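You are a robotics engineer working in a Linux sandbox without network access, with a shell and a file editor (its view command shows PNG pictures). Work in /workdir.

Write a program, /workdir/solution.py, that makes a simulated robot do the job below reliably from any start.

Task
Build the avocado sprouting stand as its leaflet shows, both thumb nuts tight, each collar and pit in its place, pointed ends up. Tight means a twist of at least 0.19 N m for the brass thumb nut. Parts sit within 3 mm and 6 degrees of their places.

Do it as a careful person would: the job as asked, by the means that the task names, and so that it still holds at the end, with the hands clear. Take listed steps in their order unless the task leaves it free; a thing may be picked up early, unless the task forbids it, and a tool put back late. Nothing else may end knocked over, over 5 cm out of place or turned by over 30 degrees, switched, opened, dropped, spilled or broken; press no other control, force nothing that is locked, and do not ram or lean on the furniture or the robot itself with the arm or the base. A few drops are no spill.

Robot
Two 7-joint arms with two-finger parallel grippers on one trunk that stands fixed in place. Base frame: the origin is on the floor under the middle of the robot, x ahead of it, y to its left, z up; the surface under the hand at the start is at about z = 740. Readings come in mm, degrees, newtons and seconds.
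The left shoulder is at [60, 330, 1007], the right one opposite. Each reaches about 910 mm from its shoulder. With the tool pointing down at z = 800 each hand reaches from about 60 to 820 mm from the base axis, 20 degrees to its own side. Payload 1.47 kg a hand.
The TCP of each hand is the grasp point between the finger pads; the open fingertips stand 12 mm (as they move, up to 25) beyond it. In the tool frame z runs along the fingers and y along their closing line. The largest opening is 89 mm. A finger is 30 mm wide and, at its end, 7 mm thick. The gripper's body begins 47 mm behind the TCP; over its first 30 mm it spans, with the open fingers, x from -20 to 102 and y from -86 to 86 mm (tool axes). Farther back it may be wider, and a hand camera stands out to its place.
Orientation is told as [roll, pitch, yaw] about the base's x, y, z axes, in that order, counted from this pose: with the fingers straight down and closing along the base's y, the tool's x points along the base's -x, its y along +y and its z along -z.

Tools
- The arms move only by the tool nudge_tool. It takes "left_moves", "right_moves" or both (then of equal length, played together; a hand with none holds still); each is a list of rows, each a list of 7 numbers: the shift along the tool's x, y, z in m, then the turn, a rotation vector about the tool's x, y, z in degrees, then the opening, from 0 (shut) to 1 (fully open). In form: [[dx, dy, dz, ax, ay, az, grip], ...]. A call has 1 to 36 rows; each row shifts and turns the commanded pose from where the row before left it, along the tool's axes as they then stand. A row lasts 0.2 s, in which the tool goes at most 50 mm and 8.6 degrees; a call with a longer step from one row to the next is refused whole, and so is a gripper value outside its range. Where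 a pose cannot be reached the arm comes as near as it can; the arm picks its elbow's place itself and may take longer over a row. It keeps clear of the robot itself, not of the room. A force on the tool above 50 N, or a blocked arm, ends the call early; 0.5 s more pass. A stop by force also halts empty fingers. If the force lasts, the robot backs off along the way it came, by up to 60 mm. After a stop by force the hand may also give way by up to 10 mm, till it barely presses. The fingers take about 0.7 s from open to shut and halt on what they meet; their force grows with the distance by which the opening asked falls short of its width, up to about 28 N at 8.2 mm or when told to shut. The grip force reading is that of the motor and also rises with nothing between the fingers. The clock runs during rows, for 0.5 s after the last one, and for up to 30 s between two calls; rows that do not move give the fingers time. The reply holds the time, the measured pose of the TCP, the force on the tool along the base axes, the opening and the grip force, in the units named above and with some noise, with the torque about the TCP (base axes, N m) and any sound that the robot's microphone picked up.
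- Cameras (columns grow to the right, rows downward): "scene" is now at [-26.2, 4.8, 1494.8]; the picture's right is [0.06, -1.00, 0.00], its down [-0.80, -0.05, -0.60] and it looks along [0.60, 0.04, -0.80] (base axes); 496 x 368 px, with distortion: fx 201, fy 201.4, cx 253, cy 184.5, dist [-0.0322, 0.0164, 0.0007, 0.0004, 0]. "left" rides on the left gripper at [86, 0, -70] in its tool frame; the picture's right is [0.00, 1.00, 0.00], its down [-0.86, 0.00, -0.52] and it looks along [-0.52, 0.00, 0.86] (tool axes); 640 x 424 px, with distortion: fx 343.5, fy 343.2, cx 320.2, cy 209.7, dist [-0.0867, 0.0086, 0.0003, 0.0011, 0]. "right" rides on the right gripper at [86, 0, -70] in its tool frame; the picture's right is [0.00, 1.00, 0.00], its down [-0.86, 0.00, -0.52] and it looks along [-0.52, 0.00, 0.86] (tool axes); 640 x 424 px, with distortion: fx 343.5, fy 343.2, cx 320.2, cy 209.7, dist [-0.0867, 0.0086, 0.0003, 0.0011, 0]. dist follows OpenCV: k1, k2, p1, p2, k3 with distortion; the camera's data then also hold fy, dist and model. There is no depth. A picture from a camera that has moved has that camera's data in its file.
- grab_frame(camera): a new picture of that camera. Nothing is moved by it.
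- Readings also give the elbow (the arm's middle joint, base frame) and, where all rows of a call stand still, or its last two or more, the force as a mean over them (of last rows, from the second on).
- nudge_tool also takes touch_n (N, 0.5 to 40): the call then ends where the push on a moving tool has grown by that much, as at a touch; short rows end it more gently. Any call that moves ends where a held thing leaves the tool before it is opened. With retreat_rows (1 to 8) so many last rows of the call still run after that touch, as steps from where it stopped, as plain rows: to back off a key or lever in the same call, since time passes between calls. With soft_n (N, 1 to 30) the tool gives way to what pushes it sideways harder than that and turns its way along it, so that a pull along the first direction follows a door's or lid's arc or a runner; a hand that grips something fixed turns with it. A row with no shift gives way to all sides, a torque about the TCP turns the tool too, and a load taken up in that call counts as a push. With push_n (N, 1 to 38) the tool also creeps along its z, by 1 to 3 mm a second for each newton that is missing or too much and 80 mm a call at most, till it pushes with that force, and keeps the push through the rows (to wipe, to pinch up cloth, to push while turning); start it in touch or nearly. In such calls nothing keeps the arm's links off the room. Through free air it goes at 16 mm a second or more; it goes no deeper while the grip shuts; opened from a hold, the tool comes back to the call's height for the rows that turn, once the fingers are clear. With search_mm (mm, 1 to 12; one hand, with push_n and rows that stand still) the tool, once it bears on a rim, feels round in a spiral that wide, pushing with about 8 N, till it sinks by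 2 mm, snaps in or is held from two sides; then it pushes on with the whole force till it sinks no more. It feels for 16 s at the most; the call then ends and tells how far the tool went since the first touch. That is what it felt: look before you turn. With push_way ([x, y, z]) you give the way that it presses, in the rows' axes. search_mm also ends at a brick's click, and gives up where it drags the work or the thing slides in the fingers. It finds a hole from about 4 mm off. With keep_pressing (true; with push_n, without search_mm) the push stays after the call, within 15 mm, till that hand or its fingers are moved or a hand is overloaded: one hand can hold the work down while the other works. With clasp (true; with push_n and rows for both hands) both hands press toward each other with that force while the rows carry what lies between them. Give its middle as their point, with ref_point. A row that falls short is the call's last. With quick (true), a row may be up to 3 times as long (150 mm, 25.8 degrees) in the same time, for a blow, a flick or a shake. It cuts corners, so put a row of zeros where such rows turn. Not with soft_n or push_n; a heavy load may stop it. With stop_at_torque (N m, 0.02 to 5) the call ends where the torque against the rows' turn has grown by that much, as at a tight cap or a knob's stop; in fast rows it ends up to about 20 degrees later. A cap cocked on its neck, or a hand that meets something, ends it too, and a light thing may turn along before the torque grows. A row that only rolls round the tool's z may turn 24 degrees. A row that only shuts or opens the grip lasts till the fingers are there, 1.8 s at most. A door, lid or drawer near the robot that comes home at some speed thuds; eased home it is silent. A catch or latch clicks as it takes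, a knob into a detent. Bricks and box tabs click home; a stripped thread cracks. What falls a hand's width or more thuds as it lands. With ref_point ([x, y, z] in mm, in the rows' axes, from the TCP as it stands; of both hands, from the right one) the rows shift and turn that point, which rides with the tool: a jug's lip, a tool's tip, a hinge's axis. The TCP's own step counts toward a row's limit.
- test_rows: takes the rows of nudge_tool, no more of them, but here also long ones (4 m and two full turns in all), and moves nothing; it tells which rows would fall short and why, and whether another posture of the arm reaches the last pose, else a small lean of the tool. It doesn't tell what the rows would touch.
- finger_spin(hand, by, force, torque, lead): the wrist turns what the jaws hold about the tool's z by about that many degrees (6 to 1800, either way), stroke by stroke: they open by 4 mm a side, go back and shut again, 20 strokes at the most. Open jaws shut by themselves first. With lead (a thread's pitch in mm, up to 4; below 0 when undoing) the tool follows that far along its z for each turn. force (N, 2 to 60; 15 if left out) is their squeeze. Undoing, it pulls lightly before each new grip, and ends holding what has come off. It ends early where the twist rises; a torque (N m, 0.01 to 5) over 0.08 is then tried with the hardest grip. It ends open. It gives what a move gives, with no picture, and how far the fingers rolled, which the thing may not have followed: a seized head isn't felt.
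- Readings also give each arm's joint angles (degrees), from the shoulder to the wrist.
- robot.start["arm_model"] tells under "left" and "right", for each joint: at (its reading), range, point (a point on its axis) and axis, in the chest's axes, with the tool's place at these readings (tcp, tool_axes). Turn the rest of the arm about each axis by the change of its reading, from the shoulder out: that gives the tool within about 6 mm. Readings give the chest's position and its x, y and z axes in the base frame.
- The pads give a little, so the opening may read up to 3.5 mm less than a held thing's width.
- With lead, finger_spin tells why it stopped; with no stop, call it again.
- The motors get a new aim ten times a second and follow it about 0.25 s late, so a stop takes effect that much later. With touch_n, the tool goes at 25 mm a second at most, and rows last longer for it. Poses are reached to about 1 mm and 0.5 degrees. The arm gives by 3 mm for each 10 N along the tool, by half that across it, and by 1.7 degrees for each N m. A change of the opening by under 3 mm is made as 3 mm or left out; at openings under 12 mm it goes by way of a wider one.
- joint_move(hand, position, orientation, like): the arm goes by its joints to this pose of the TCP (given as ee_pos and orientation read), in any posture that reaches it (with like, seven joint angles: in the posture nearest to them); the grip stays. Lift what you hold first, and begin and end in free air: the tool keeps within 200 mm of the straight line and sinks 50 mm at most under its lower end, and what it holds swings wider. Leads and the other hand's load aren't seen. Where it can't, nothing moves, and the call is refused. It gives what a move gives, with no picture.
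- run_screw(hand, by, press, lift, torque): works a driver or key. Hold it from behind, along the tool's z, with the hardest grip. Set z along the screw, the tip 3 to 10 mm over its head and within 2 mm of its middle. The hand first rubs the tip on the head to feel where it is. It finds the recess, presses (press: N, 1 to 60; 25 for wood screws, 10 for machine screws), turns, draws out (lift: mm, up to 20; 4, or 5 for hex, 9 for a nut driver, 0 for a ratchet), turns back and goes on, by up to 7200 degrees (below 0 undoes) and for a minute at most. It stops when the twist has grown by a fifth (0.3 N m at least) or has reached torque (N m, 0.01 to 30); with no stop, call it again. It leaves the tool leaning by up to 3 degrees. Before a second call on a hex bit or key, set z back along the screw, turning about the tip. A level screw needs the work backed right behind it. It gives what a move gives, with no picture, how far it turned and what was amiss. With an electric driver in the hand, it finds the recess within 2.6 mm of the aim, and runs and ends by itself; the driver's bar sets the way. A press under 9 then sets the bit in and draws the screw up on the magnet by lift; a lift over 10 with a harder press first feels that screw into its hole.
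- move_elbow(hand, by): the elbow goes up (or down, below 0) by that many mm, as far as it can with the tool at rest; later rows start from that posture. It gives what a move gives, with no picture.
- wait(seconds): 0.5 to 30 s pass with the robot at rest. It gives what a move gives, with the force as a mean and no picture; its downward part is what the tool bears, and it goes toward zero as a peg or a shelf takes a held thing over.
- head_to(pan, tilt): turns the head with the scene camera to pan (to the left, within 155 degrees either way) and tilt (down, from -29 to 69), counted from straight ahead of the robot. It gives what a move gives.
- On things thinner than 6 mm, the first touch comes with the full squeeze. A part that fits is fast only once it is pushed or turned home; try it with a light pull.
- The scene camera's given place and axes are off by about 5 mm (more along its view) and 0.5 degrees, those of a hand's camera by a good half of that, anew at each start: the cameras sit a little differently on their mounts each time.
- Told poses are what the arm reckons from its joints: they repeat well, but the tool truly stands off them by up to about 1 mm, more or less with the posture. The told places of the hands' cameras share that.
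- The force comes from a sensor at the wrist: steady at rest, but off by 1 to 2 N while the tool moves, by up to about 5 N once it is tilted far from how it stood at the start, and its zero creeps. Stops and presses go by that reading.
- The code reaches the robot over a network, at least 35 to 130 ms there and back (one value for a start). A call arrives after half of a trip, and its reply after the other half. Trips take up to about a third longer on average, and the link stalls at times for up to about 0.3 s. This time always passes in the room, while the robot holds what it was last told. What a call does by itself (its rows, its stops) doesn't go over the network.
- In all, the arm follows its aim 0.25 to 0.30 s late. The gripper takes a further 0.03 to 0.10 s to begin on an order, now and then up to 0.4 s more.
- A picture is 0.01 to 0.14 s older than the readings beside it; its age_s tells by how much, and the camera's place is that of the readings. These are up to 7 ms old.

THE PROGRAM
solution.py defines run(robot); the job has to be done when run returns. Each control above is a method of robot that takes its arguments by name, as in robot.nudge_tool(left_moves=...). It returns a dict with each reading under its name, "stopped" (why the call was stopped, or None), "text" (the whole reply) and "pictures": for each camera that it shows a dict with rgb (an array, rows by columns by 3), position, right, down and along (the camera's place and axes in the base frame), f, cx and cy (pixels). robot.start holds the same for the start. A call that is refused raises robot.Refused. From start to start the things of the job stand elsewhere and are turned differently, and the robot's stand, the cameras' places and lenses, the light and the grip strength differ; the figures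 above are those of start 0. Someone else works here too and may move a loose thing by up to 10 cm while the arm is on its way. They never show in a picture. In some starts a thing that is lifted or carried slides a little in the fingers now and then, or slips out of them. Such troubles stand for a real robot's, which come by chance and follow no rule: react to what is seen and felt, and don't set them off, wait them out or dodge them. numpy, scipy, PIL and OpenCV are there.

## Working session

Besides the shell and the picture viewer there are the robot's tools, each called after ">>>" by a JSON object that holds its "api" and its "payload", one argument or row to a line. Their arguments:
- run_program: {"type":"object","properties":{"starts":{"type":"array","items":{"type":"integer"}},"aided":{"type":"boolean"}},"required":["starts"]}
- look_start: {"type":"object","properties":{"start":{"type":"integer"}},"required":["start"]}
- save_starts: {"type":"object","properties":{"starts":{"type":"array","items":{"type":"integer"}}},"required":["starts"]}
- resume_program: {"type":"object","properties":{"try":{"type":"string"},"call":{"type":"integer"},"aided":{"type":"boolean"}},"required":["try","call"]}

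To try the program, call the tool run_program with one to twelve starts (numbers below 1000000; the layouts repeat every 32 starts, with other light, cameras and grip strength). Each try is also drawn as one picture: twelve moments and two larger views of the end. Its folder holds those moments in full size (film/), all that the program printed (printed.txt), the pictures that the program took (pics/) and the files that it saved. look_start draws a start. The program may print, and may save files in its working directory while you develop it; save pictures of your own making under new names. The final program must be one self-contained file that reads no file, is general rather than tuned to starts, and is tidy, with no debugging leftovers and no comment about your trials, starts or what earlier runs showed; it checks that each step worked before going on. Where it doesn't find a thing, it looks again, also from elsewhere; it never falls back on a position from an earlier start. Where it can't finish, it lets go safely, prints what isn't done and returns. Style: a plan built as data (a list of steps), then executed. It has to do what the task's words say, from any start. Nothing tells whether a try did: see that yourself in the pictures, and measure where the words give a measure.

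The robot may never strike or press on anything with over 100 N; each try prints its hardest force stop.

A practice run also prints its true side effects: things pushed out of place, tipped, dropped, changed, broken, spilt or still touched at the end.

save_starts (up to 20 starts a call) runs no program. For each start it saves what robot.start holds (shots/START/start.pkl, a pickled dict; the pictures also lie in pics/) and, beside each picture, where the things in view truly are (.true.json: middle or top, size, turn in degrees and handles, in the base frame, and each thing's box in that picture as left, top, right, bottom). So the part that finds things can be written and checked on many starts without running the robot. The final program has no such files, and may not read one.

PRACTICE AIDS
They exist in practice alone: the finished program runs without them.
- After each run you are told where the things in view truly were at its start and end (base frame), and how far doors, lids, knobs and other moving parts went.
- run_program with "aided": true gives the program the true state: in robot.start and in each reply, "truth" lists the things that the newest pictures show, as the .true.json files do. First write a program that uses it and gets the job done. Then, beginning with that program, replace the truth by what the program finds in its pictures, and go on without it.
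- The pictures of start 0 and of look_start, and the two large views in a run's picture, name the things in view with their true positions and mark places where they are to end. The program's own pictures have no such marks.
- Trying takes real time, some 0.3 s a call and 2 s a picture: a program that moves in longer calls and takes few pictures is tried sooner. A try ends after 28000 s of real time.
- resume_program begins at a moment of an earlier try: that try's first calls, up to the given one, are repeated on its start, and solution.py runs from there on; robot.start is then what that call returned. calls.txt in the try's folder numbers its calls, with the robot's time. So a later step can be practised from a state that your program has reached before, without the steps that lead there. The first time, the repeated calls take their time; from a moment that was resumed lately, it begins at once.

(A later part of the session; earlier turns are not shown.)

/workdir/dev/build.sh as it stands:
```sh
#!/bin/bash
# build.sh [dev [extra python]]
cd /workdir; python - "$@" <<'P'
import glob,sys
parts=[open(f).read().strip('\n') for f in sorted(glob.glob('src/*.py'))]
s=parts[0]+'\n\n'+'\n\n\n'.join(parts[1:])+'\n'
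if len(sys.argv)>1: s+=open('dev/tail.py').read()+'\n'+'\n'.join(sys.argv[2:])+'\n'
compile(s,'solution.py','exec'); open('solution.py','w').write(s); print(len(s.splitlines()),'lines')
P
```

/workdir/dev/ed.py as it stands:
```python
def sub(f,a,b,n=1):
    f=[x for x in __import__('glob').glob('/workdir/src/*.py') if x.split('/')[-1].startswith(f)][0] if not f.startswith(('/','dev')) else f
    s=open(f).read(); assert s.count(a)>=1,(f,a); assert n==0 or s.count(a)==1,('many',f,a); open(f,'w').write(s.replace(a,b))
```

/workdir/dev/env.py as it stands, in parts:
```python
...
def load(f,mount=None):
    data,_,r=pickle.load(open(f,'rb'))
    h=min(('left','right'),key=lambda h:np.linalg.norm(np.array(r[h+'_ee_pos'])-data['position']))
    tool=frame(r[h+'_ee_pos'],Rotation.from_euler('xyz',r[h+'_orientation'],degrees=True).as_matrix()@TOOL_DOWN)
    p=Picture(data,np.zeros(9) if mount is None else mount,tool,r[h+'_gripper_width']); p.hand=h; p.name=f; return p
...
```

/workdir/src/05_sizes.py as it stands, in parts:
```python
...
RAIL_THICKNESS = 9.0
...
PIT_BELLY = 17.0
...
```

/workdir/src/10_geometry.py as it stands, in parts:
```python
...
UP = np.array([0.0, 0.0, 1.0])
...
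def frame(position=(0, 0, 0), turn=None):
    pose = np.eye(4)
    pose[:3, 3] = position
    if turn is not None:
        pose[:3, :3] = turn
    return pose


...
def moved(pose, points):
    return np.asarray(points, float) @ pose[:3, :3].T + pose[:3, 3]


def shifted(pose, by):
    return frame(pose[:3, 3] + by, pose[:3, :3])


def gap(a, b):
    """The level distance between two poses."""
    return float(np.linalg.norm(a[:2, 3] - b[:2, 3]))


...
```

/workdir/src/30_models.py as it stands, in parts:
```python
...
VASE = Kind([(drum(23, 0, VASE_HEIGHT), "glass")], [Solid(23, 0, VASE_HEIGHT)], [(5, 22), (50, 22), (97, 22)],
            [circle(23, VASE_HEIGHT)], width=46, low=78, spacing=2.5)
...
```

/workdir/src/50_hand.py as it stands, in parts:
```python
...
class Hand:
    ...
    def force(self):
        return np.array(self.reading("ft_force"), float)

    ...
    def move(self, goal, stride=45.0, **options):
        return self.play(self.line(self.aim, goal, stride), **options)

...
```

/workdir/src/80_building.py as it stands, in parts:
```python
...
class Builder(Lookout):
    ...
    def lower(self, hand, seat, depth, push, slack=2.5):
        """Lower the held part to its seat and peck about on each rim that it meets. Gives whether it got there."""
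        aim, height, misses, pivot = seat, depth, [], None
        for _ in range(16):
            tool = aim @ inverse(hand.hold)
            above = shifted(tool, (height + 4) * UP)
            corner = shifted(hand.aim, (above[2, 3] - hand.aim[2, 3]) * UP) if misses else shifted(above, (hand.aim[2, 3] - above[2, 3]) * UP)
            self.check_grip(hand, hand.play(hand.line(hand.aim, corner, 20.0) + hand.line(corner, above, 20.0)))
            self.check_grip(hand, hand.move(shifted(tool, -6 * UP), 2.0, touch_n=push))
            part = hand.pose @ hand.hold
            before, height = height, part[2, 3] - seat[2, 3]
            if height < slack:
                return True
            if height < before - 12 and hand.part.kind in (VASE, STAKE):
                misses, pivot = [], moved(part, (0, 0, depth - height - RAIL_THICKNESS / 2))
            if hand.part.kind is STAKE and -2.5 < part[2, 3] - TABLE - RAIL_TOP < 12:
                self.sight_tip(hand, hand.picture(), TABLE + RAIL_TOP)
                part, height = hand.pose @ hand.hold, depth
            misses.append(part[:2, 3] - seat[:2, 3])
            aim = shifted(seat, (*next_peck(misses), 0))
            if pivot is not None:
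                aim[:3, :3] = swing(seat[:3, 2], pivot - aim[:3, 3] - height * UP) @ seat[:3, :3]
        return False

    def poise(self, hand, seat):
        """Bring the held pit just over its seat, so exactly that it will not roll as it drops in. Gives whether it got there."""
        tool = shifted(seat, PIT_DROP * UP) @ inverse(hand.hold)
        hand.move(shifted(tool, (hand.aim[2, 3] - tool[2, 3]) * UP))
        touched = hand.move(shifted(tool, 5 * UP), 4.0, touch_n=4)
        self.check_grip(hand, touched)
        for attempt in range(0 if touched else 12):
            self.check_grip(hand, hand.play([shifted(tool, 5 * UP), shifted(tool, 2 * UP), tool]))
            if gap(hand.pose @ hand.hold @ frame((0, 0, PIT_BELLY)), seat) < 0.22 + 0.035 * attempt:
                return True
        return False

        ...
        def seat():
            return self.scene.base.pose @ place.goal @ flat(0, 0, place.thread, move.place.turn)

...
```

```bash
cd /workdir && sed -n '535,562p;577,625p' runs/030_start249/log.txt | cut -c1-210; grep -n "PIT_DROP\|RIM_ROOM" src/*
```

```text
  #385 t995 l nudge_ n15  p[401.2 109.5 840.3] a[147.4   0.    0. ] F[-0.2  0.4 -0.1] w88.9  q[ 91  -1 -58 140  -1  40   1]
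  #387 t999 l nudge_ n15  p[401.4 109.3 840.3] a[-113.1    0.     0.1] F[-0.3 -0.2  0. ] w88.9  q[ 84  -1 -51 140  -1  40 100]
    study leafy p[111, 112, 113] ag1.63 at[398.9  65.8 757.7] d[-2.   1.9  0.2] r[-1.6  0.  -0.7]
    study leafy p[111, 112, 113] ag0.91 at[399.7 101.8 757.5] d[-1.2  3.9  0. ] r[-0.4  0.  -1.9]
    study leafy p[111, 112, 113] ag1.69 at[398.9  65.8 757.7] d[0. 0. 0.] r[-0.  0.  0.]
    study leafy p[111, 112, 113] ag1.81 at[399.   65.9 758.7] d[0.1 0.1 1. ] r[-2.5  0.   0.4]
    study leafy p[111, 112, 113] ag1.81 at[399.   65.9 758.7] d[ 0. -0.  0.] r[-0.  0.  0.]
    study leafy p[111, 112, 113] ag0.97 at[399.2 101.8 756.1] d[ 0.   2.  -0.2] r[ 0.2 -0.  -0.7]
    study leafy p[111, 112, 113] ag1.81 at[399.   65.9 758.7] d[-0.  0. -0.] r[-0. -0. -0.]
    study leafy p[111, 112, 113] ag1.81 at[399.1  65.9 758.7] d[0. 0. 0.] r[-0.  0.  0.]
EXAMINED leafy True [399.   65.9 758.7] [ 0.   1.  -0.1] 
  MOVE leafy [399.   65.9 758.7] right final=True to [645.1 -88.5 852.6] cost 67 [-90. -24.   0.] c5 [-130.   70.    0.] c62
  #389 t1007 l nudge_ n17  p[ 340.5  470.3 1070. ] a[-160.1   14.9   -0.2] F[0.1 0.1 0.1] w88.9  q[ 62 -82 -37 135 -55 108  48]
  #390 t1012 r nudge_ n23  p[398.5 102.7 825.3] a[-90.2 -24.   -0.4] F[ 0.  -0.1  0.3] w57.2  q[ 30  48  41  80 -38  88 -13]
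    study leafy p[114] ag1.94 at[399.6  66.7 758.7] d[ 0.5  0.8 -0. ] r[0.5 0.  0.3]
  #392 t1014 r nudge_ n1  p[398.6 102.5 810.2] a[-90.3 -24.2   0.1] F[0.  0.5 0. ] w57.2  
  #393 t1016 r nudge_ n1 {'touch_n': 6} p[398.7 102.2 770.6] a[-90.3 -24.2   0.1] F[-0.1  0.4  0.2] w57.2  
    study leafy p[115] ag1.66 at[399.6  64.9 758.9] d[ 0.6 -1.   0.2] r[0.3 0.  0.3]
  #395 t1018 r nudge_ n2  p[398.5 102.3 770.8] a[-90.3 -24.2   0.1] F[0.  0.4 0.2] w34.8  
    hold p116 (1.5, 0.05, 0.05) ag0.94 [-0.5 -0.  -0.  -0.2 -0.   0.3]
    hold p116 (4, 5, 6) ag0.96 [ 0.3  0.  -0.6 -0.1  1.5  0.4]
    hold p116 (0.05, 5, 3) ag0.93 [ 0.   0.  -0.4 -0.1  0.9  0.4]
  #397 t1019 r nudge_ n1  p[398.6 102.2 781.1] a[-90.3 -24.2   0.1] F[0.2 0.  0.1] w34.1  
  #398 t1024 r nudge_ n21  p[636.2 -99.3 949.8] a[-129.7   70.     0.2] F[ 1.8  1.3 -0.3] w34.1  q[-55  68  88 130  30 -21 -98]
    hold p117 (0.05, 5, 3) ag0.34 [ 0.  -0.  -0.9  0.5 -3.9 -0. ]
    hold p117 (4, 5, 6) ag1.00 [ 9.2 -0.  -7.5  0.4  0.8  0.2]
    meas STAND p[117] ag0.92 at[642.8 -12.3 740. ] d[-1.7 -1.7 -0. ] r[-0.  -0.   0.1]
  #400 t1025 r nudge_ n1  p[ 629.  -106.2  949.6] a[-129.1   68.8    0.3] F[1.5 1.2 0.6] w34.1  
  #414 t1045 r nudge_ n5  p[ 626.9 -107.6  917.1] a[-129.5   66.5   -0.1] F[1.7 1.  0.1] w34.1  
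  #415 t1047 r nudge_ n5  p[ 628.7 -108.2  943.2] a[-128.6   69.2    0.9] F[1.4 1.3 0.3] w34.1  
    hold p118 (0.05, 5, 3) ag0.99 [ 0.   0.  -0.1 -0.  -0.   0.5]
    hold p118 (4, 5, 6) ag0.99 [ 0.1  0.  -0.1 -0.1 -0.8  0.5]
    meas STAND p[118] ag0.91 at[643. -13. 740.] d[ 0.2 -0.7 -0. ] r[-0. -0.  0.]
  #417 t1048 r nudge_ n1  p[ 628.3 -107.8  942.8] a[-129.1   69.1    0.8] F[1.5 0.8 0.2] w34.1  
  #418 t1052 r nudge_ n15 {'touch_n': 4} p[ 628.5 -108.2  887.4] a[-129.2   69.3    0.8] F[1.6 1.3 2.5] w34.1  q[ -55   77   83  132   24  -25 -103]
  #419 t1053 r nudge_ n3  p[ 628.6 -108.1  887.2] a[-129.2   69.5    0.5] F[1.3 0.8 9.6] w34.1  
POISE True [0.15, -0.11, 6.58] lean [-0.2 -0.4] seat [643.6 -89.5 852.5] nominal [-0.2  1.4]
  #420 t1055 r nudge_ n2  p[ 628.4 -108.1  887.3] a[-129.2   69.5    0.5] F[1.5 1.2 0. ] w56.3  
  #421 t1056 r nudge_ n3  p[ 595.1 -148.   901. ] a[-129.3   68.8    0.3] F[1.3 1.4 0.3] w56.3  
  #422 t1060 r nudge_ n12  p[ 414.  -329.7 1046.2] a[-179.8   31.2    0. ] F[0.8 0.7 0.1] w88.4  q[-172   50  173  155   -9   44    6]
  #423 t1066 r joint_ n0  p[ 412.8 -329.1 1045.8] a[-179.9   31.     0.2] F[1.  0.7 0.4] w88.4  
  #424 t1070 r nudge_ n19  p[ 643.7  -90.1 1011.5] a[-47.7 -19.8  -0. ] F[-0.1  0.3  0.1] w88.4  q[ 30  27  -2  76 -19  73 -98]
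  #426 t1077 r nudge_ n30  p[ 643.3  -90.4 1011.3] a[ 92.4 -20.   -0. ] F[0.1 0.3 0. ] w88.4  q[ 36  30 -28  75  34  77  91]
    meas STAND p[119, 120] ag0.86 at[644.9 -10.2 740. ] d[1.9 2.8 0. ] r[-0.   0.  -0.2]
    study leafy p[119, 120] ag1.74 at[644.  -91.2 853.9] d[-0.8 -2.6  1.4] r[-8.8  3.2  0. ]
SITS leafy False 2 [-1.3 -3.2  1.3] tilt 9.4 [3.2 8.8] 
TROUBLE the part does not sit right
  #428 t1080 r nudge_ n5  p[ 646.7  -84.4 1037.6] a[102.5   0.1  -0. ] F[ 0.1  0.3 -0.1] w88.4  
  #430 t1083 r nudge_ n15  p[ 646.7  -84.3 1037.7] a[-157.3    0.2   -0. ] F[0.1 0.9 0.1] w88.4  q[ 32  37 -16  55  10  89  -4]
  #432 t1087 r nudge_ n15  p[ 646.8  -84.4 1037.3] a[-57.2   0.1   0.2] F[ 0.1  0.1 -0.3] w88.4  q[  22   36    1   55   -1   89 -100]
    study leafy p[121, 122, 123] ag1.66 at[644.  -90.9 854.9] d[-0.   0.3  1. ] r[-0.1 -0.2  0. ]
    study leafy p[121, 122, 123] ag1.69 at[644.  -90.9 854.9] d[ 0. -0.  0.] r[-0. -0.  0.]
    study leafy p[121, 122, 123] ag1.75 at[644.1 -90.9 856.1] d[0.1 0.  1.2] r[ 0.2  0.  -0. ]
    study leafy p[121, 122, 123] ag1.44 at[644.8 -88.3 853.8] d[-0.5 -0.3  1.1] r[-0.  -0.1  0. ]
    study leafy p[121, 122, 123] ag1.47 at[644.8 -88.3 853.8] d[ 0. -0.  0.] r[-0. -0.  0.]
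    study leafy p[121, 122, 123] ag1.75 at[644.  -90.4 855.9] d[-0.8 -2.1  2.2] r[-7.3  3.1  0. ]
EXAMINED leafy True [644.  -90.4 855.9] [0.1 0.1 1. ] 
  MOVE leafy [644.  -90.4 855.9] right final=True to [645.3 -88.1 852.6] cost 72 [ 89. -43.   3.] c27 [105. -50.   0.] c40
  #434 t1102 r nudge_ n31  p[ 648.4 -129.7  936.4] a[ 88.7 -42.7   3.6] F[0.3 0.4 0.5] w56.3  q[ 23  32 -24  88  58  75  70]
    study leafy p[124] ag1.81 at[644.3 -91.5 853.8] d[ 0.2 -1.  -2.1] r[-0.5 -0.   0. ]
  #436 t1103 r nudge_ n1  p[ 647.3 -120.2  926.7] a[ 88.7 -42.6   3.6] F[0.7 1.  0. ] w56.3  
  #437 t1105 r nudge_ n1 {'touch_n': 6} p[646.9 -93.5 896.9] a[ 88.9 -42.6   3.2] F[0.5 0.8 0.1] w56.3  
    study leafy p[125] ag1.87 at[644.  -91.4 854.3] d[ 0.  -1.  -1.6] r[-1.3 -0.1  0.1]
  #439 t1107 r nudge_ n2  p[646.5 -93.  897. ] a[ 88.9 -42.6   3.2] F[0.4 0.2 0.1] w34.8  
    hold p126 (1.5, 0.05, 0.05) ag0.47 [-1.7 -0.   0.  -0.3  0.   0. ]
    hold p126 (4, 5, 6) ag0.66 [-0.2 -0.   2.2 -0.2  4.1 -0.2]
    hold p126 (0.05, 5, 3) ag0.69 [-0.  -0.   2.1 -0.1  2.1 -0.3]
  #441 t1109 r nudge_ n5  p[649.2 -85.3 955.3] a[ 88.9 -42.6   3.2] F[ 0.5  0.8 -0.6] w34.8  
  #442 t1111 r nudge_ n6  p[647.2 -96.1 954.9] a[105.6 -49.8  -0.2] F[ 0.5  0.5 -0.3] w34.8  
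    hold p127 (0.05, 5, 3) ag0.95 [ 0.  -0.   2.4 -0.4  3.4 -0.4]
    hold p127 (4, 5, 6) ag0.96 [ 0.5  0.   2.4 -0.4  3.8 -0.3]
    meas STAND p[127] ag0.93 at[645.3  -9.5 740. ] d[0.4 0.7 0. ] r[ 0.  -0.   0.2]
  #444 t1112 r nudge_ n1  p[647.1 -96.1 954.9] a[105.6 -49.8  -0.2] F[0.5 0.7 0. ] w34.8  
  #445 t1116 r nudge_ n15 {'touch_n': 4} p[647.2 -96.3 898.4] a[105.1 -50.3  -0.3] F[ 0.4  0.7 -0.1] w34.8  q[ 17  43 -18  78  61  84  57]
  #446 t1117 r nudge_ n3  p[647.5 -95.8 896.6] a[105.2 -50.1  -0.4] F[-0.3  0.6  4.4] w34.8  
  #447 t1118 r nudge_ n3  p[647.2 -95.9 896.6] a[105.2 -50.   -0.4] F[-1.1  0.1  6.1] w34.8  
  #448 t1119 r nudge_ n3  p[647.7 -95.9 896.6] a[105.2 -50.   -0.4] F[-1.5  0.   7.8] w34.8  
src/05_sizes.py:28:PIT_DROP = 0.8
src/05_sizes.py:29:RIM_ROOM = 1.2
src/80_building.py:32:        tool = shifted(part.pose @ flat(0, 0, 0, stance.turn) @ grip.tool, RIM_ROOM * in_collar * UP)
src/80_building.py:134:        tool = shifted(seat, PIT_DROP * UP) @ inverse(hand.hold)
```

```bash
cd /workdir && python - <<'E'
exec(open('dev/ed.py').read())
sub('80','''        touched = hand.move(shifted(tool, 5 * UP), 4.0, touch_n=4)
''','''        free = hand.force[2]
        touched = hand.move(shifted(tool, 5 * UP), 4.0, touch_n=4)
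''')
sub('80','''            if gap(hand.pose @ hand.hold @ frame((0, 0, PIT_BELLY)), seat) < 0.22 + 0.035 * attempt:
                return True
''','''            miss = gap(hand.pose @ hand.hold @ frame((0, 0, PIT_BELLY)), seat)
            if miss < 0.22 + 0.035 * attempt or hand.force[2] > free + 5:
                return miss < 1.5
''')
E
cat dev/vases.py; grep -n "LOWER VASE" runs/030_start247/log.txt; awk '/^STEP 5/,/^STEP 8/' runs/030_start247/log.txt | grep -v "study\|hold p" | cut -c1-170 | head -90
```

```text
import glob,re,sys,numpy as np
for f in sorted(glob.glob(f'/workdir/runs/{sys.argv[1]}*/log.txt')):
    mv=None;F=None;row=[]
    for l in open(f):
        if 'MOVE VASE' in l and 'final=True' in l: mv=l;F=None
        elif 'MOVE' in l: mv=None
        if mv and "'touch_n': 5" in l and F is None: F=re.search(r'F\[(.*?)\]',l).group(1).split()
        if l.startswith('LOWER VASE') and mv:
            a=re.findall(r'\[(.*?)\]',mv); e=re.search(r'\[(.*?)\]',l).group(1).split()
            row.append(f"{'L' if 'left' in mv else 'R'} y{float(a[1].split()[1]):.0f} a{'/'.join(x[:-1] for x in a[3].split()[:2])} F{F[0]},{F[1]} pk{l.split()[4]}")
    print(f[14:26],' | '.join(row))
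261:LOWER VASE True pecks 0 [ 0.1 -0.1  0.5] tilt 0.1
288:LOWER VASE True pecks 0 [1.2 0.4 0.5] tilt 0.2
345:LOWER VASE False pecks 16 [0.6 2.5 5.2] tilt 2.9
355:LOWER VASE True pecks 0 [ 0.6 -1.3  0.5] tilt 0.1
STEP 5 the vase at NEW t655.8 cpu 54
  MOVE VASE [563.  483.1 740.3] left final=True to [637.2 170.  756. ] cost 2 [-165.    0.   -0.] c0 [119.   0.   0.] c2
  #181 t660 l nudge_ n15  p[562.6 484.2 896.7] a[-164.9    0.1   -0. ] F[0.4 0.7 0.2] w68.0  q[ -4  15 -14 110   4  55  -5]
  #183 t661 l nudge_ n1  p[563.  483.1 882.1] a[-164.9    0.2   -0. ] F[0.4 0.7 0.2] w68.0  
  #184 t664 l nudge_ n1 {'touch_n': 6} p[562.5 482.9 841.2] a[-164.9    0.1   -0. ] F[0.5 0.5 0.1] w68.0  
  #186 t665 l nudge_ n2  p[562.5 483.  841.5] a[-164.9    0.2   -0.1] F[0.5 0.5 0.3] w46.0  
  #188 t666 l nudge_ n1  p[562.2 482.9 851. ] a[-164.9    0.1   -0. ] F[-0.1  0.7 -1.3] w46.0  
  #189 t670 l nudge_ n13  p[562.3 170.4 955. ] a[119.    0.1   0.1] F[ 0.2  0.9 -1.3] w46.0  q[ 12  12   6 105  -1  64 -43]
    meas STAND p[64] ag0.83 at[636.2  92.1 740. ] d[0.  0.1 0. ] r[ 0.   0.  -0.2]
    home [637.2 170.6 857.1]
  #191 t672 l nudge_ n6  p[636.8 170.9 933.7] a[119.1   0.2  -0.1] F[ 0.3  0.6 -1.1] w46.0  
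  #192 t679 l nudge_ n36 {'touch_n': 5} p[636.7 170.8 861.7] a[119.1   0.2  -0.1] F[ 0.5  0.5 -1.2] w46.0  q[ 13  30   3  93  -2  56 -44]
  #193 t681 l nudge_ n6 {'touch_n': 5} p[637.1 170.5 857.6] a[119.1   0.2  -0.1] F[ 0.3  0.6 -0.2] w46.0 STOP row 5: touch 
LOWER VASE True pecks 0 [ 0.1 -0.1  0.5] tilt 0.1
  #194 t682 l nudge_ n2  p[637.1 170.5 857.6] a[119.1   0.2  -0.1] F[0.4 0.5 0.1] w68.4  
  #195 t684 l nudge_ n3  p[637.1 169.8 912.2] a[119.1   0.2  -0.1] F[0.6 0.5 0.1] w68.4  
    meas STAND p[65] ag0.80 at[636.5  92.1 740. ] d[0.2 0.  0. ] r[-0. -0.  0.]
SITS VASE True 1 [-0.1  0.8  0. ] tilt 0.0 [ 0. -0.] 
STEP 6 the vase at SPROUTED t683.5 cpu 55
  MOVE VASE [748.  337.4 740.2] left final=True to [636.5  92.1 756. ] cost 3 [180.  -0.  -0.] c2 [149.  -0.   0.] c1
  #197 t686 l nudge_ n9  p[748.1 337.6 897.9] a[-180.    -0.1    0.2] F[0.5 0.4 0.5] w68.4  q[ 4 52 -9 52  7 77 -4]
  #199 t688 l nudge_ n1  p[747.8 338.6 879.5] a[179.9  -0.2   0.2] F[0.2 0.3 0. ] w68.4  
  #200 t691 l nudge_ n1 {'touch_n': 6} p[747.8 336.8 840.6] a[179.8   0.1  -0.3] F[0.3 0.6 0.1] w68.4  
  #202 t693 l nudge_ n2  p[747.7 337.5 840.5] a[179.9   0.1  -0.4] F[0.4 0.2 0.4] w46.0  
  #204 t694 l nudge_ n1  p[747.9 337.6 850.7] a[179.9   0.1  -0.4] F[ 0.2  0.7 -0.9] w46.0  
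  #205 t698 l nudge_ n13  p[561.7  91.4 954.6] a[149.2  -0.    0.2] F[ 0.1  0.5 -1.1] w46.0  q[24 17  2 97  0 66 -5]
    meas STAND p[69] ag0.86 at[636.5  92.  740. ] d[ 0.  -0.1  0. ] r[ 0.  -0.   0.1]
    home [636.3  92.2 856.3]
  #207 t700 l nudge_ n6  p[637.1  92.5 932.7] a[149.2   0.2   0. ] F[ 0.2  0.4 -1.2] w46.0  
  #208 t708 l nudge_ n36 {'touch_n': 5} p[637.2  92.4 860.8] a[149.2   0.2   0. ] F[ 0.3  0.5 -0.9] w46.0  q[23 36 -1 85  1 59 -9]
  #209 t709 l nudge_ n6 {'touch_n': 5} p[637.1  92.6 856.8] a[149.2   0.3  -0.1] F[ 0.3  0.4 -0.1] w46.0 STOP row 5: touch 
LOWER VASE True pecks 0 [1.2 0.4 0.5] tilt 0.2
  #210 t710 l nudge_ n2  p[637.1  92.6 856.8] a[149.2   0.3  -0.1] F[0.2 0.4 0.1] w68.4  
  #211 t712 l nudge_ n3  p[637.4  92.3 911.7] a[149.2   0.3  -0.1] F[0.  0.6 0.3] w68.4  
    meas STAND p[70] ag0.90 at[636.3  92.  740. ] d[-0.2 -0.1 -0. ] r[-0.  0.  0.]
SITS VASE True 1 [ 0.9  0.4 -0. ] tilt 0.0 [-0. -0.] 
STEP 7 the vase at IN LEAF t711.6 cpu 56
  MOVE VASE [737.3 134.7 740.3] left final=True to [635.3  14.  756. ] cost 4 [165.  10.  -0.] c2 [119.  10.   0.] c2
  #213 t714 l nudge_ n5  p[735.1 135.4 898. ] a[164.8   9.8   0.1] F[0.4 0.5 0.4] w68.4  
  #215 t715 l nudge_ n1  p[734.8 135.  884.1] a[165.3   9.9  -0. ] F[0.3 0.5 0.5] w68.4  
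  #216 t717 l nudge_ n1 {'touch_n': 6} p[734.6 135.9 843.3] a[165.3   9.8   0. ] F[0.2 0.4 0.4] w68.4  
  #218 t719 l nudge_ n2  p[734.6 135.7 843.6] a[165.1   9.9   0. ] F[0.3 0.4 0.5] w45.6  
  #220 t720 l nudge_ n1  p[734.5 135.5 851.6] a[165.    9.7  -0. ] F[ 0.5  0.4 -0.9] w45.6  
  #221 t723 l nudge_ n11  p[557.9  16.5 956.7] a[119.2   9.9  -0. ] F[ 0.1  0.4 -0.7] w45.6  q[ 22  17   9 100   3  55 -31]
    meas STAND p[74] ag0.81 at[636.2  91.8 740. ] d[-0.1 -0.2  0. ] r[-0. -0. -0.]
    home [634.   15.9 859.4]
  #223 t725 l nudge_ n6  p[634.2  15.6 937.1] a[119.2  10.   -0.1] F[ 0.1  0.6 -0.3] w45.6  
  #224 t733 l nudge_ n36 {'touch_n': 5} p[635.5  14.8 864.3] a[119.3   9.8  -0. ] F[-1.1  2.9  0.7] w45.6  q[ 21  36   8  86   1  50 -34]
  #225 t734 l nudge_ n6 {'touch_n': 5} p[635.2  14.9 863.3] a[119.2   9.9  -0. ] F[-0.7  1.5  0. ] w45.6 STOP row 4: touch 
  #226 t735 l nudge_ n2  p[636.2  14.3 867.5] a[119.4   8.8   0.4] F[-1.6  2.4 -1.4] w45.6  
  #227 t737 l nudge_ n8 {'touch_n': 5} p[636.8  14.4 863.7] a[119.4   8.9   0.4] F[-1.8  2.7  0.3] w45.6 STOP row 5: touch q[ 21  37   8  84   1  52 -34]
  #228 t738 l nudge_ n2  p[636.8  13.9 868.8] a[119.4   8.4   0.9] F[-1.   2.8  0.1] w45.6  
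  #229 t740 l nudge_ n8 {'touch_n': 5} p[636.7  14.1 863.6] a[119.3   8.6   0.8] F[-0.4  1.9  0. ] w45.6 STOP row 6: touch q[ 21  38   8  83   1  52 -34]
  #230 t740 l nudge_ n2  p[636.4  13.4 867.3] a[118.9   8.1   0.8] F[-0.8  3.1  0.4] w45.6  
  #231 t742 l nudge_ n8 {'touch_n': 5} p[636.1  13.9 864.3] a[118.8   8.3   0.8] F[0.3 1.3 0.6] w45.6 STOP row 6: touch q[ 21  38   8  83   0  53 -34]
  #232 t743 l nudge_ n2  p[635.5  13.1 868.5] a[119.1   7.8  -0. ] F[-0.7  0.9 -0.7] w45.6  
  #233 t745 l nudge_ n8 {'touch_n': 5} p[635.3  13.7 864.1] a[119.1   7.9  -0. ] F[-0.3  0.9  0.7] w45.6 STOP row 6: touch q[ 22  38   8  83   0  53 -33]
  #234 t746 l nudge_ n2  p[635.2  13.3 867.8] a[119.2   8.2  -0.4] F[-0.5  1.1 -0.6] w45.6  
  #235 t748 l nudge_ n8 {'touch_n': 5} p[635.   13.2 864.4] a[119.2   8.3  -0.5] F[-0.4  0.8  0.6] w45.6 STOP row 6: touch q[ 22  37   8  84  -1  52 -33]
  #236 t749 l nudge_ n2  p[636.   14.5 868.5] a[119.3   9.6   1.3] F[-0.5  0.6 -0.6] w45.6  
  #237 t750 l nudge_ n8 {'touch_n': 5} p[636.8  15.1 862.9] a[119.4   9.5   1.7] F[0.  0.6 0.3] w45.6 STOP row 6: touch q[ 20  38   9  84   2  52 -35]
  #238 t752 l nudge_ n2  p[636.7  15.1 866.6] a[119.3   8.7   2.1] F[-0.2  0.3 -0.6] w45.6  
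  #239 t753 l nudge_ n7 {'touch_n': 5} p[636.9  14.2 864. ] a[119.4   8.4   1.9] F[-0.4  0.3  0.8] w45.6 STOP row 5: touch 
  #240 t754 l nudge_ n2  p[634.7  13.4 867.4] a[119.3   8.1  -0.9] F[-0.3  0.5 -0.7] w45.6  
  #241 t756 l nudge_ n8 {'touch_n': 5} p[635.3  13.2 864.5] a[119.3   8.2  -0.9] F[-0.3  0.3  0.4] w45.6 STOP row 5: touch q[ 22  37   8  84  -1  52 -32]
  #242 t757 l nudge_ n2  p[637.1  14.  869.3] a[119.5   7.6   1.6] F[ 0.2  0.2 -0.5] w45.6  
  #243 t758 l nudge_ n8 {'touch_n': 5} p[637.1  13.8 864.4] a[119.4   7.6   1.5] F[-0.3  0.2  0.3] w45.6 STOP row 6: touch q[ 21  39   8  81   0  55 -33]
  #244 t760 l nudge_ n2  p[635.6  13.7 868.5] a[119.3   7.6  -0.3] F[-0.1  0.2 -0.7] w45.6  
  #245 t761 l nudge_ n8 {'touch_n': 5} p[636.   13.1 864.5] a[119.3   7.6  -0.3] F[-0.1  0.2  0.4] w45.6 STOP row 6: touch q[ 22  38   8  83  -1  53 -32]
  #246 t762 l nudge_ n2  p[636.6  13.6 868.4] a[119.    7.1   0.8] F[-0.3  0.  -0.9] w45.6  
  #247 t764 l nudge_ n8 {'touch_n': 5} p[636.6  13.5 864.3] a[118.9   7.2   0.7] F[-0.4  0.2  0.7] w45.6 STOP row 5: touch q[ 22  38   8  82  -1  55 -33]
  #248 t765 l nudge_ n2  p[635.8  15.4 868.5] a[119.5   9.9   1.1] F[-0.3  0.4 -0.3] w45.6  
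  #249 t767 l nudge_ n8 {'touch_n': 5} p[636.2  14.5 864.1] a[119.4   9.9   1.1] F[-0.3  0.4  0.5] w45.6 STOP row 6: touch q[ 20  37   9  85   1  51 -34]
  #250 t768 l nudge_ n2  p[636.8  14.3 868.3] a[119.6   7.5   2.2] F[ 0.3 -0.5 -0.5] w45.6  
  #251 t770 l nudge_ n8 {'touch_n': 5} p[637.2  13.9 864.1] a[119.6   7.5   2.2] F[-0.3  0.1  0.6] w45.6 STOP row 6: touch q[ 20  39   9  81   0  56 -34]
  #252 t771 l nudge_ n2  p[635.8  15.5 868.1] a[119.4   9.5   1.2] F[-0.1 -1.1 -0.9] w45.6  
  #253 t772 l nudge_ n8 {'touch_n': 5} p[636.1  14.7 864.3] a[119.4   9.4   1.2] F[-0.1 -0.3  0.4] w45.6 STOP row 6: touch q[ 20  37   9  84   1  52 -34]
  #254 t773 l nudge_ n2  p[635.5  13.1 868.6] a[119.3   7.2  -0.8] F[-1.  -1.2 -0.7] w45.6  
  #255 t775 l nudge_ n8 {'touch_n': 5} p[635.6  13.3 864.5] a[119.4   7.2  -0.9] F[-0.7 -0.1  0.6] w45.6 STOP row 5: touch q[ 22  38   8  83  -2  53 -32]
LOWER VASE False pecks 16 [0.6 2.5 5.2] tilt 2.9
  #256 t777 l nudge_ n7  p[636.2   9.9 942.9] a[118.9   6.9  -1. ] F[-0.1  0.4 -0.8] w45.6  
  #257 t778 l nudge_ n3  p[559.   16.4 956.2] a[118.9  10.1  -0. ] F[-0.2  0.2 -0.4] w45.6  
    meas STAND p[75] ag0.82 at[636.3  91.8 740. ] d[0.1 0.  0. ] r[-0. -0.  0.]
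    home [634.2  15.9 859.4]
  #259 t780 l nudge_ n5  p[634.4  15.7 936.5] a[119.4  10.    0.1] F[-0.3  0.2 -0.6] w45.6  
  #260 t788 l nudge_ n36 {'touch_n': 5} p[634.5  15.  867. ] a[119.3  10.    0.1] F[-0.4  0.4 -0.4] w45.6  q[ 20  36   9  86   0  50 -34]
  #261 t790 l nudge_ n6 {'touch_n': 5} p[634.8  14.7 859.9] a[119.3  10.    0.1] F[-0.7  0.8  0.8] w45.6 STOP row 6: touch 
LOWER VASE True pecks 0 [ 0.6 -1.3  0.5] tilt 0.1
  #262 t792 l nudge_ n2  p[634.8  14.7 859.9] a[119.3  10.    0.1] F[-0.3  0.4  0.8] w68.0  
  #263 t793 l nudge_ n3  p[634.9  14.1 914.5] a[119.3  10.    0.1] F[-0.2  0.3  0.6] w68.0  
```

```bash
cd /workdir && python - <<'E'
exec(open('dev/ed.py').read())
sub('80','''                misses, pivot = [], moved(part, (0, 0, depth - height - RAIL_THICKNESS / 2))
''','''                misses, pivot = [], moved(part, (0, 0, depth - height - RAIL_THICKNESS / 2))
                if hand.part.kind is VASE:
                    pivot[:2] = (pivot[:2] + seat[:2, 3]) / 2
''')
E
python dev/resume.py 030_start254 p72 0; ls runs/030_start254/*.pkl | grep -v "/p[0-9]"; grep -n "^STEP" runs/030_start254/log.txt
```

```text
2537 lines
try 030_start254 call [210] step 4
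runs/030_start254/r00.pkl
runs/030_start254/s00.pkl
runs/030_start254/s01.pkl
runs/030_start254/s02.pkl
runs/030_start254/s03.pkl
runs/030_start254/s04.pkl
29:STEP 0 the post at the NEW end t87.2 cpu 16
58:STEP 0 the post at the NEW end t137.3 cpu 20
89:STEP 1 the post at the IN LEAF end t175.4 cpu 21
119:STEP 2 the rail t201.6 cpu 22
145:STEP 3 the thumb nut at the NEW end t223.1 cpu 24
179:STEP 4 the thumb nut at the IN LEAF end t401.8 cpu 25
```

```bash
cd /workdir && python dev/resume.py 030_start254 p72 4
```

```text
2537 lines
try 030_start254 call [210] step 4
```

>>> {"api": "resume_program", "payload": {
  "try": "030_start254",
  "call": 215
}}

```text
start 254: the program ran to its end; ended at 945 s after 94 calls; force stops 0; side effects: none; picture: runs/031_start254/film.png
truly, at the start (base frame, mm): sprouting stand base middle [716.0, 125.0, 751.0], turned -97.0 degrees; stand post middle [406.0, 289.0, 791.0], turned -78.0 degrees; stand post middle [418.0, 234.0, 791.0], turned -78.0 degrees; vase rail middle [432.0, -111.0, 754.0], turned -101.0 degrees; glass vase middle [514.0, 434.0, 790.0], turned 16.0 degrees; white pit collar middle [848.0, -221.0, 749.0], turned -119.0 degrees; bare avocado pit middle [748.0, -202.0, 809.0], turned -88.0 degrees; glass vase middle [589.0, 469.0, 790.0], turned 89.0 degrees; teal pit collar middle [496.0, -264.0, 749.0], turned 6.0 degrees; sprouted avocado pit middle [750.0, -262.0, 807.0], turned -88.0 degrees; glass vase middle [700.0, 331.0, 790.0], turned -164.0 degrees; yellow pit collar middle [562.0, -169.0, 749.0], turned 81.0 degrees; leafy avocado pit middle [637.0, -85.0, 755.0], turned 168.0 degrees; bamboo stake middle [751.0, -297.0, 852.0], turned -88.0 degrees; brass thumb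 nut middle [589.0, 182.0, 748.0], turned 1.0 degrees; brass thumb nut middle [620.0, 346.0, 748.0], turned 25.0 degrees
truly, at the end (base frame, mm): sprouting stand base middle [656.0, 159.0, 751.0], turned -97.0 degrees; stand post middle [641.0, 30.0, 793.0], turned -100.0 degrees; stand post middle [672.0, 288.0, 793.0], turned 80.0 degrees; vase rail middle [657.0, 159.0, 824.0], turned -97.0 degrees; glass vase middle [514.0, 434.0, 790.0], turned 16.0 degrees; white pit collar middle [848.0, -221.0, 749.0], turned -119.0 degrees; bare avocado pit middle [748.0, -202.0, 809.0], turned -88.0 degrees; glass vase middle [589.0, 469.0, 790.0], turned 89.0 degrees; teal pit collar middle [496.0, -264.0, 749.0], turned 6.0 degrees; sprouted avocado pit middle [750.0, -262.0, 807.0], turned -88.0 degrees; glass vase middle [700.0, 333.0, 790.0], turned -165.0 degrees; yellow pit collar middle [562.0, -169.0, 749.0], turned 81.0 degrees; leafy avocado pit middle [635.0, -84.0, 755.0], turned 169.0 degrees; bamboo stake middle [751.0, -297.0, 852.0], turned -88.0 degrees; brass thumb nut middle [641.0, 30.0, 837.0], turned 123.0 degrees; brass thumb nut middle [672.0, 288.0, 837.0], turned -72.0 degrees
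truly, parts that move: brown carton left bottom flap turns from 90 (shut) to 0 (open) degrees: 0 at the start, 0 to 0 on the way, 0 at the end; brown carton left wall turns from 90 (shut) to 0 (open) degrees: 2 at the start, 2 to 2 on the way, 2 at the end; brown carton front bottom flap turns from 90 (shut) to 0 (open) degrees: 0 at the start, 0 to 0 on the way, 0 at the end
The stand is built.
```

```bash
cd /workdir && grep -v "study\|hold p" runs/031_start254/log.txt | cut -c1-190 | head -70
```

```text
STEP 4 the thumb nut at the IN LEAF end t584.2 cpu 1
  #1 t586 l nudge_ n26  p[385.3 -93.3 897.9] a[ 45.  -35.3  -0.3] F[-0.7  0.5 -0.3] w88.9  q[  75   77  -65   25 -153  -95   95]
  #2 t587 l nudge_ n5  p[385.2 -93.  928. ] a[45.3  0.1  0.2] F[-0.6  0.  -0.2] w88.9  
  #3 t589 l nudge_ n22  p[384.1 -91.2 985.9] a[45.3  0.2 -0.3] F[-0.3  0.4 -0.3] w88.9  q[  56   56  -19   30 -164  -95   92]
  #4 t590 l nudge_ n1  p[383.3 -91.1 987.6] a[45.3  0.2 -0.2] F[-0.3  0.3 -0.8] w88.9  
  #5 t591 l nudge_ n20  p[381.8 -89.1 996.8] a[45.3  0.1 -0.9] F[-0.4  0.4 -0.5] w88.9  q[  57   54  -19   33 -164  -94   92]
  #6 t591 l nudge_ n1  p[ 380.9  -88.2 1000.1] a[45.3  0.1 -0.9] F[-0.1  0.2 -0.5] w88.9  
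  #7 t596 l joint_ n0  p[ 411.3  330.2 1045.4] a[180.   30.9   0. ] F[-0.5  0.3 -0.5] w88.9  
  #8 t598 l nudge_ n5  p[ 339.9  470.  1069.8] a[-159.8   15.2   -0.1] F[-0.3  0.1 -0.2] w88.9  
  #9 t600 r nudge_ n5  p[ 411.9 -329.2 1046.7] a[179.9  31.2   0. ] F[-0.3 -0.1  0.4] w88.9  
  #10 t606 r joint_ n0  p[ 412.7 -330.3 1045.1] a[180.   30.9   0.1] F[-0.5  0.1  0.3] w88.9  
  #11 t612 r nudge_ n24  p[398.2 -81.8 855.8] a[-43.6   0.1   0.1] F[-0.2  0.   0.7] w88.9  q[  46    0  -10  137    0   43 -100]
  #13 t615 r nudge_ n15  p[398.1 -82.  855.2] a[-144.     0.1    0.2] F[-0.2 -0.2  0.2] w88.9  q[ 44   0  -8 137   0  43   1]
  #15 t619 r nudge_ n15  p[397.9 -81.6 855.4] a[116.3   0.1  -0. ] F[-0.4  0.2  0.5] w88.9  q[ 42   0  -6 137   0  43 100]
EXAMINED NUT True [409.8 -74.7 753.3] [-0.7 -0.7  0. ] 
  MOVE NUT [409.8 -74.7 753.3] left final=False to [360.   0. 750.] cost 58 [ 45. -34.  -0.] c11 [136.  55.  -0.] c21
  #17 t627 r nudge_ n16  p[ 340.8 -470.7 1069.5] a[160.1  14.7  -0.1] F[-0.1 -0.1  0.6] w88.9  q[ 37 -64 -36 138 -40  87  33]
  #18 t634 l nudge_ n29  p[394.2 -90.3 826.7] a[ 45.3 -33.9   0. ] F[-0.5  0.3 -0.3] w46.0  q[ 42  34  26 100 -48  72 -44]
  #20 t635 l nudge_ n1  p[394.  -89.9 811.5] a[ 45.4 -33.9   0. ] F[-0.5  0.2 -0.3] w46.0  
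  #21 t638 l nudge_ n1 {'touch_n': 6} p[395.1 -90.3 770.8] a[ 45.4 -34.3  -0.3] F[-0.4 -0.1 -0.1] w46.0  
TROUBLE the part has shifted
  #23 t639 l nudge_ n3  p[395.1 -89.6 826.2] a[ 45.4 -34.3  -0.3] F[-0.6 -0.2 -0.4] w46.0  
  MOVE NUT [404.9 -77.6 752.7] left final=False to [360.   0. 750.] cost 58 [ 45. -29.  -0.] c8 [136.  60.  -0.] c25
  #24 t641 l nudge_ n3  p[390.3 -92.1 826. ] a[ 44.9 -29.1  -0.1] F[-0.5 -0.1 -0.3] w46.0  
  #26 t642 l nudge_ n1  p[391.  -92.  811.4] a[ 44.8 -28.8   0.2] F[-0.4  0.1 -0.1] w46.0  
  #27 t645 l nudge_ n1 {'touch_n': 6} p[391.3 -91.5 770.2] a[ 44.9 -28.7   0.3] F[-0.2  0.1 -0.4] w46.0  
  #29 t646 l nudge_ n2  p[391.3 -91.5 770.4] a[ 44.9 -28.8   0.2] F[-0.9  0.3  0. ] w23.5  
  #31 t647 l nudge_ n1  p[390.8 -91.1 780. ] a[ 44.9 -28.7   0.2] F[-0.3  0.2 -0.8] w23.5  
  #32 t652 l nudge_ n17  p[347.5  11.2 789.6] a[136.3  60.2   0.2] F[ 0.3  0.1 -0.9] w23.5  q[  5  57  45 159  10 -87 -37]
    home [347.4  12.  759.8]
  #34 t653 l nudge_ n2  p[347.   11.3 783.1] a[136.2  60.2   0.2] F[-0.1  0.1 -1.1] w23.5  
  #35 t656 l nudge_ n15 {'touch_n': 3} p[347.2  11.2 765.4] a[136.2  60.2   0.2] F[-0.3  0.2  0. ] w23.5 STOP row 11: touch q[  8  62  41 156   6 -89 -37]
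LOWER NUT True pecks 0 [-0.3 -0.9  5.7] tilt 0.2
  #36 t657 l nudge_ n2  p[347.2  11.2 765.4] a[136.2  60.2   0.2] F[ 0.   0.3 -0.4] w45.5  
  #37 t658 l nudge_ n3  p[346.9  11.2 820. ] a[136.2  60.2   0.2] F[-0.3  0.1 -0.4] w45.5  
  #38 t662 l nudge_ n15  p[ 410.7  329.9 1046.8] a[179.9  31.3   0.2] F[-0.3  0.2 -0.2] w88.9  q[ 20 -52 -16 155 -22  46  17]
  #39 t664 l joint_ n0  p[ 411.4  330.3 1046. ] a[179.8  31.3  -0.1] F[-0.5  0.  -0.1] w88.9  
  #40 t669 l nudge_ n14  p[359.5  -0.5 825.5] a[-127.6   -0.4   -0.2] F[-0.1 -0.1 -0.4] w88.9  q[ -8  15  56 132 -18  41 114]
  #42 t672 l nudge_ n15  p[359.   -0.2 826.5] a[131.9  -0.1  -0. ] F[ 0.2 -0.3 -0.3] w88.9  q[-24  28  74 130 -38  48  27]
  #44 t677 l nudge_ n14  p[ 412.6  328.7 1045.1] a[-179.7   31.     0.2] F[-0.3  0.   0. ] w88.9  q[-115   74  140  150  -61   75   48]
  #45 t682 l joint_ n0  p[ 411.6  330.8 1045.9] a[-180.   31.    0.] F[ 0.  -0.1 -0.5] w88.9  
  #46 t688 l nudge_ n26  p[360.1  -1.7 825.8] a[32.  -0.1  0.1] F[ 0.5 -0.4  0. ] w88.9  q[  50    8   -2  132    0   39 -100]
EXAMINED NUT True [355.6  -1.9 755.8] [ 0. -0. -1.] 
  MOVE NUT [355.6  -1.9 755.8] left final=False to [393. -87. 762.] cost 139 [-179.   56.    0.] c37 [ 45. -35.   0.] c10
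  #48 t712 l nudge_ n21  p[344.9  -1.6 821.7] a[-178.7   55.6   -0.1] F[-0.4  0.1 -0.2] w46.0  q[ 55  39  29 133  85 -72 -16]
  #50 t713 l nudge_ n1  p[344.7  -0.8 806.2] a[-178.8   55.6   -0.1] F[-0.4  0.  -0.2] w46.0  
  #51 t716 l nudge_ n1 {'touch_n': 6} p[344.6  -1.2 766.4] a[-178.7   55.6    0.5] F[-0.4 -0.1  0.1] w46.0  
  #53 t717 l nudge_ n2  p[344.7  -1.  766.9] a[-178.6   55.7    0.3] F[0.  0.7 1.8] w24.0  
  #55 t718 l nudge_ n1  p[345.2  -0.7 776.6] a[-178.7   55.6    0.5] F[-0.3 -0.1 -0.8] w24.0  
  #56 t724 l nudge_ n23  p[385.4 -95.7 792.1] a[ 45.  -34.8   0.1] F[-0.7  0.1 -0.5] w24.0  q[ 85  38 -24 102 -22  57 -57]
    home [385.6 -94.4 762.4]
  #58 t725 l nudge_ n2  p[385.8 -94.6 785.9] a[ 45.  -34.7   0. ] F[-0.6  0.  -0.5] w24.0  
  #59 t728 l nudge_ n15 {'touch_n': 3} p[385.8 -94.7 768.7] a[ 45.1 -34.7   0. ] F[-0.2 -0.4  0.3] w24.0 STOP row 11: touch q[ 84  40 -24 102 -22  55 -56]
LOWER NUT True pecks 0 [ 0.1 -0.3  6.4] tilt 0.1
  #60 t730 l nudge_ n2  p[385.8 -94.7 768.6] a[ 45.1 -34.7   0. ] F[-0.5 -0.1  0.1] w46.0  
  #61 t731 l nudge_ n3  p[385.2 -94.3 823.7] a[ 45.  -34.7   0. ] F[-0.2 -0.1 -0.3] w46.0  
  #62 t737 l nudge_ n29  p[ 340.2  469.6 1070.3] a[-159.9   14.8    0.1] F[-0.3 -0.2 -0.3] w46.0  q[ 30 -60 -34 139 -36  83  28]
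  #63 t739 r nudge_ n5  p[ 412.  -329.6 1045.4] a[-179.8   30.8    0.1] F[-0.1 -0.5  0.6] w88.9  
  #64 t741 r joint_ n0  p[ 413.2 -330.2 1045.3] a[-180.    31.1   -0.1] F[-0.1 -0.4  0.4] w88.9  
  #65 t746 r nudge_ n24  p[398.  -83.2 833.9] a[-43.8  -0.1  -0.3] F[-0.1 -0.1  0.1] w88.9  q[  46    3  -10  138    0   40 -100]
  #67 t750 r nudge_ n15  p[397.9 -82.8 834.4] a[-143.8    0.1   -0. ] F[-0.2 -0.2  0.4] w88.9  q[ 46   2 -10 138   1  39   0]
  #69 t754 r nudge_ n15  p[397.8 -82.9 834.4] a[116.4   0.1  -0.1] F[ 0.  -0.2  0.3] w88.9  q[ 47   2 -10 138   0  39 100]
EXAMINED NUT True [384.2 -95.8 740.4] [ 0. -0.  1.] 
  MOVE NUT [384.2 -95.8 740.4] left final=True to [642.2  30.  829.2] cost 5 [120.  -0.   0.] c0 [158.   0.   0.] c5
  #71 t761 r nudge_ n17  p[ 339.  -470.6 1069.4] a[160.3  14.9   0. ] F[-0.2 -0.3  0.4] w88.9  q[ 35 -64 -35 139 -40  86  32]
  #72 t763 l nudge_ n5  p[ 411.6  329.5 1046.2] a[179.8  31.2  -0. ] F[-0.3  0.  -0.4] w46.0  
  #73 t764 l joint_ n0  p[ 411.6  330.6 1045.6] a[-179.8   31.2    0.1] F[-0.1 -0.1 -0.1] w46.0  
  #74 t769 l nudge_ n18  p[381.8 -95.7 823.7] a[119.7  -0.3   0.3] F[ 0.1 -0.1 -0.1] w46.0  q[ 31  25  23 112 -13  47   1]
  #76 t770 l nudge_ n1  p[382.3 -95.2 807.9] a[119.8  -0.3  -0.1] F[-0.1  0.4 -0.8] w46.0  
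  #77 t772 l nudge_ n1 {'touch_n': 6} p[382.6 -95.5 768. ] a[119.8  -0.3  -0.1] F[ 0.1  0.2 -0.6] w46.0  
```

```bash
cd /workdir
dev/build.sh dev; ls shots/10 shots/10/pics; python - <<'E'
import json,glob
for f in glob.glob('/workdir/shots/10/pics/*scene*.true.json'):
    d=json.load(open(f)); 
    for t in (d['things'] if isinstance(d,dict) else d): print(t)
E
```

```text
2535 lines
shots/10:
pics
start.pkl

shots/10/pics:
000_left.json
000_left.png
000_left.true.json
000_right.json
000_right.png
000_right.true.json
000_scene.json
000_scene.png
000_scene.true.json
{'name': 'sprouting stand base', 'centre': [646.0, 40.0, 751.0], 'size': [294.0, 84.0, 22.0], 'yaw': -90.0, 'tilt': 0, 'foot_top_z': [740.0, 762.0], 'box': [227, 144, 305, 170]}
{'name': 'stand post', 'centre': [455.0, 294.0, 791.0], 'size': [20.0, 20.0, 92.0], 'yaw': -95.0, 'tilt': 0, 'foot_top_z': [745.0, 837.0], 'box': [183, 174, 193, 190]}
{'name': 'stand post', 'centre': [450.0, 238.0, 791.0], 'size': [20.0, 20.0, 92.0], 'yaw': -95.0, 'tilt': 0, 'foot_top_z': [745.0, 837.0], 'box': [199, 177, 209, 194]}
{'name': 'vase rail', 'centre': [431.0, -124.0, 762.0], 'size': [290.0, 60.0, 9.0], 'yaw': -179.0, 'tilt': 5, 'foot_top_z': [744.0, 779.0], 'box': [301, 173, 322, 248]}
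{'name': 'glass vase', 'centre': [738.0, 81.0, 790.0], 'size': [46.0, 46.0, 100.0], 'yaw': -119.0, 'tilt': 0, 'foot_top_z': [740.0, 840.0], 'box': [254, 125, 265, 143]}
{'name': 'white pit collar', 'centre': [530.0, -267.0, 749.0], 'size': [56.0, 56.0, 18.0], 'yaw': 147.0, 'tilt': 0, 'foot_top_z': [740.0, 758.0], 'box': [341, 181, 359, 195]}
{'name': 'bare avocado pit', 'centre': [732.0, -213.0, 809.0], 'size': [35.0, 35.0, 43.0], 'yaw': -88.0, 'tilt': 0, 'foot_top_z': [787.0, 830.0], 'box': [331, 131, 340, 141]}
{'name': 'glass vase', 'centre': [440.0, 72.0, 790.0], 'size': [46.0, 46.0, 100.0], 'yaw': -29.0, 'tilt': 0, 'foot_top_z': [740.0, 840.0], 'box': [245, 179, 260, 207]}
{'name': 'teal pit collar', 'centre': [867.0, -312.0, 749.0], 'size': [56.0, 56.0, 18.0], 'yaw': 82.0, 'tilt': 0, 'foot_top_z': [740.0, 758.0]}
{'name': 'sprouted avocado pit', 'centre': [734.0, -273.0, 807.0], 'size': [35.0, 35.0, 91.0], 'yaw': -88.0, 'tilt': 0, 'foot_top_z': [761.0, 852.0]}
{'name': 'glass vase', 'centre': [627.0, 274.0, 790.0], 'size': [46.0, 46.0, 100.0], 'yaw': 154.0, 'tilt': 0, 'foot_top_z': [740.0, 840.0], 'box': [198, 133, 213, 160]}
{'name': 'yellow pit collar', 'centre': [405.0, -114.0, 749.0], 'size': [56.0, 56.0, 18.0], 'yaw': 41.0, 'tilt': 0, 'foot_top_z': [740.0, 758.0], 'box': [298, 206, 314, 223]}
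{'name': 'leafy avocado pit', 'centre': [938.0, -174.0, 761.0], 'size': [40.0, 35.0, 158.0], 'yaw': -53.0, 'tilt': 87, 'foot_top_z': [733.0, 789.0], 'box': [323, 109, 335, 121]}
{'name': 'bamboo stake', 'centre': [736.0, -309.0, 852.0], 'size': [6.0, 6.0, 200.0], 'yaw': -88.0, 'tilt': 0, 'foot_top_z': [752.0, 952.0]}
{'name': 'brass thumb nut', 'centre': [704.0, 366.0, 748.0], 'size': [24.0, 24.0, 16.0], 'yaw': -102.0, 'tilt': 0, 'foot_top_z': [740.0, 756.0], 'box': [187, 136, 193, 142]}
{'name': 'brass thumb nut', 'centre': [349.0, 380.0, 748.0], 'size': [24.0, 24.0, 16.0], 'yaw': -51.0, 'tilt': 0, 'foot_top_z': [740.0, 756.0], 'box': [153, 209, 161, 217]}
```

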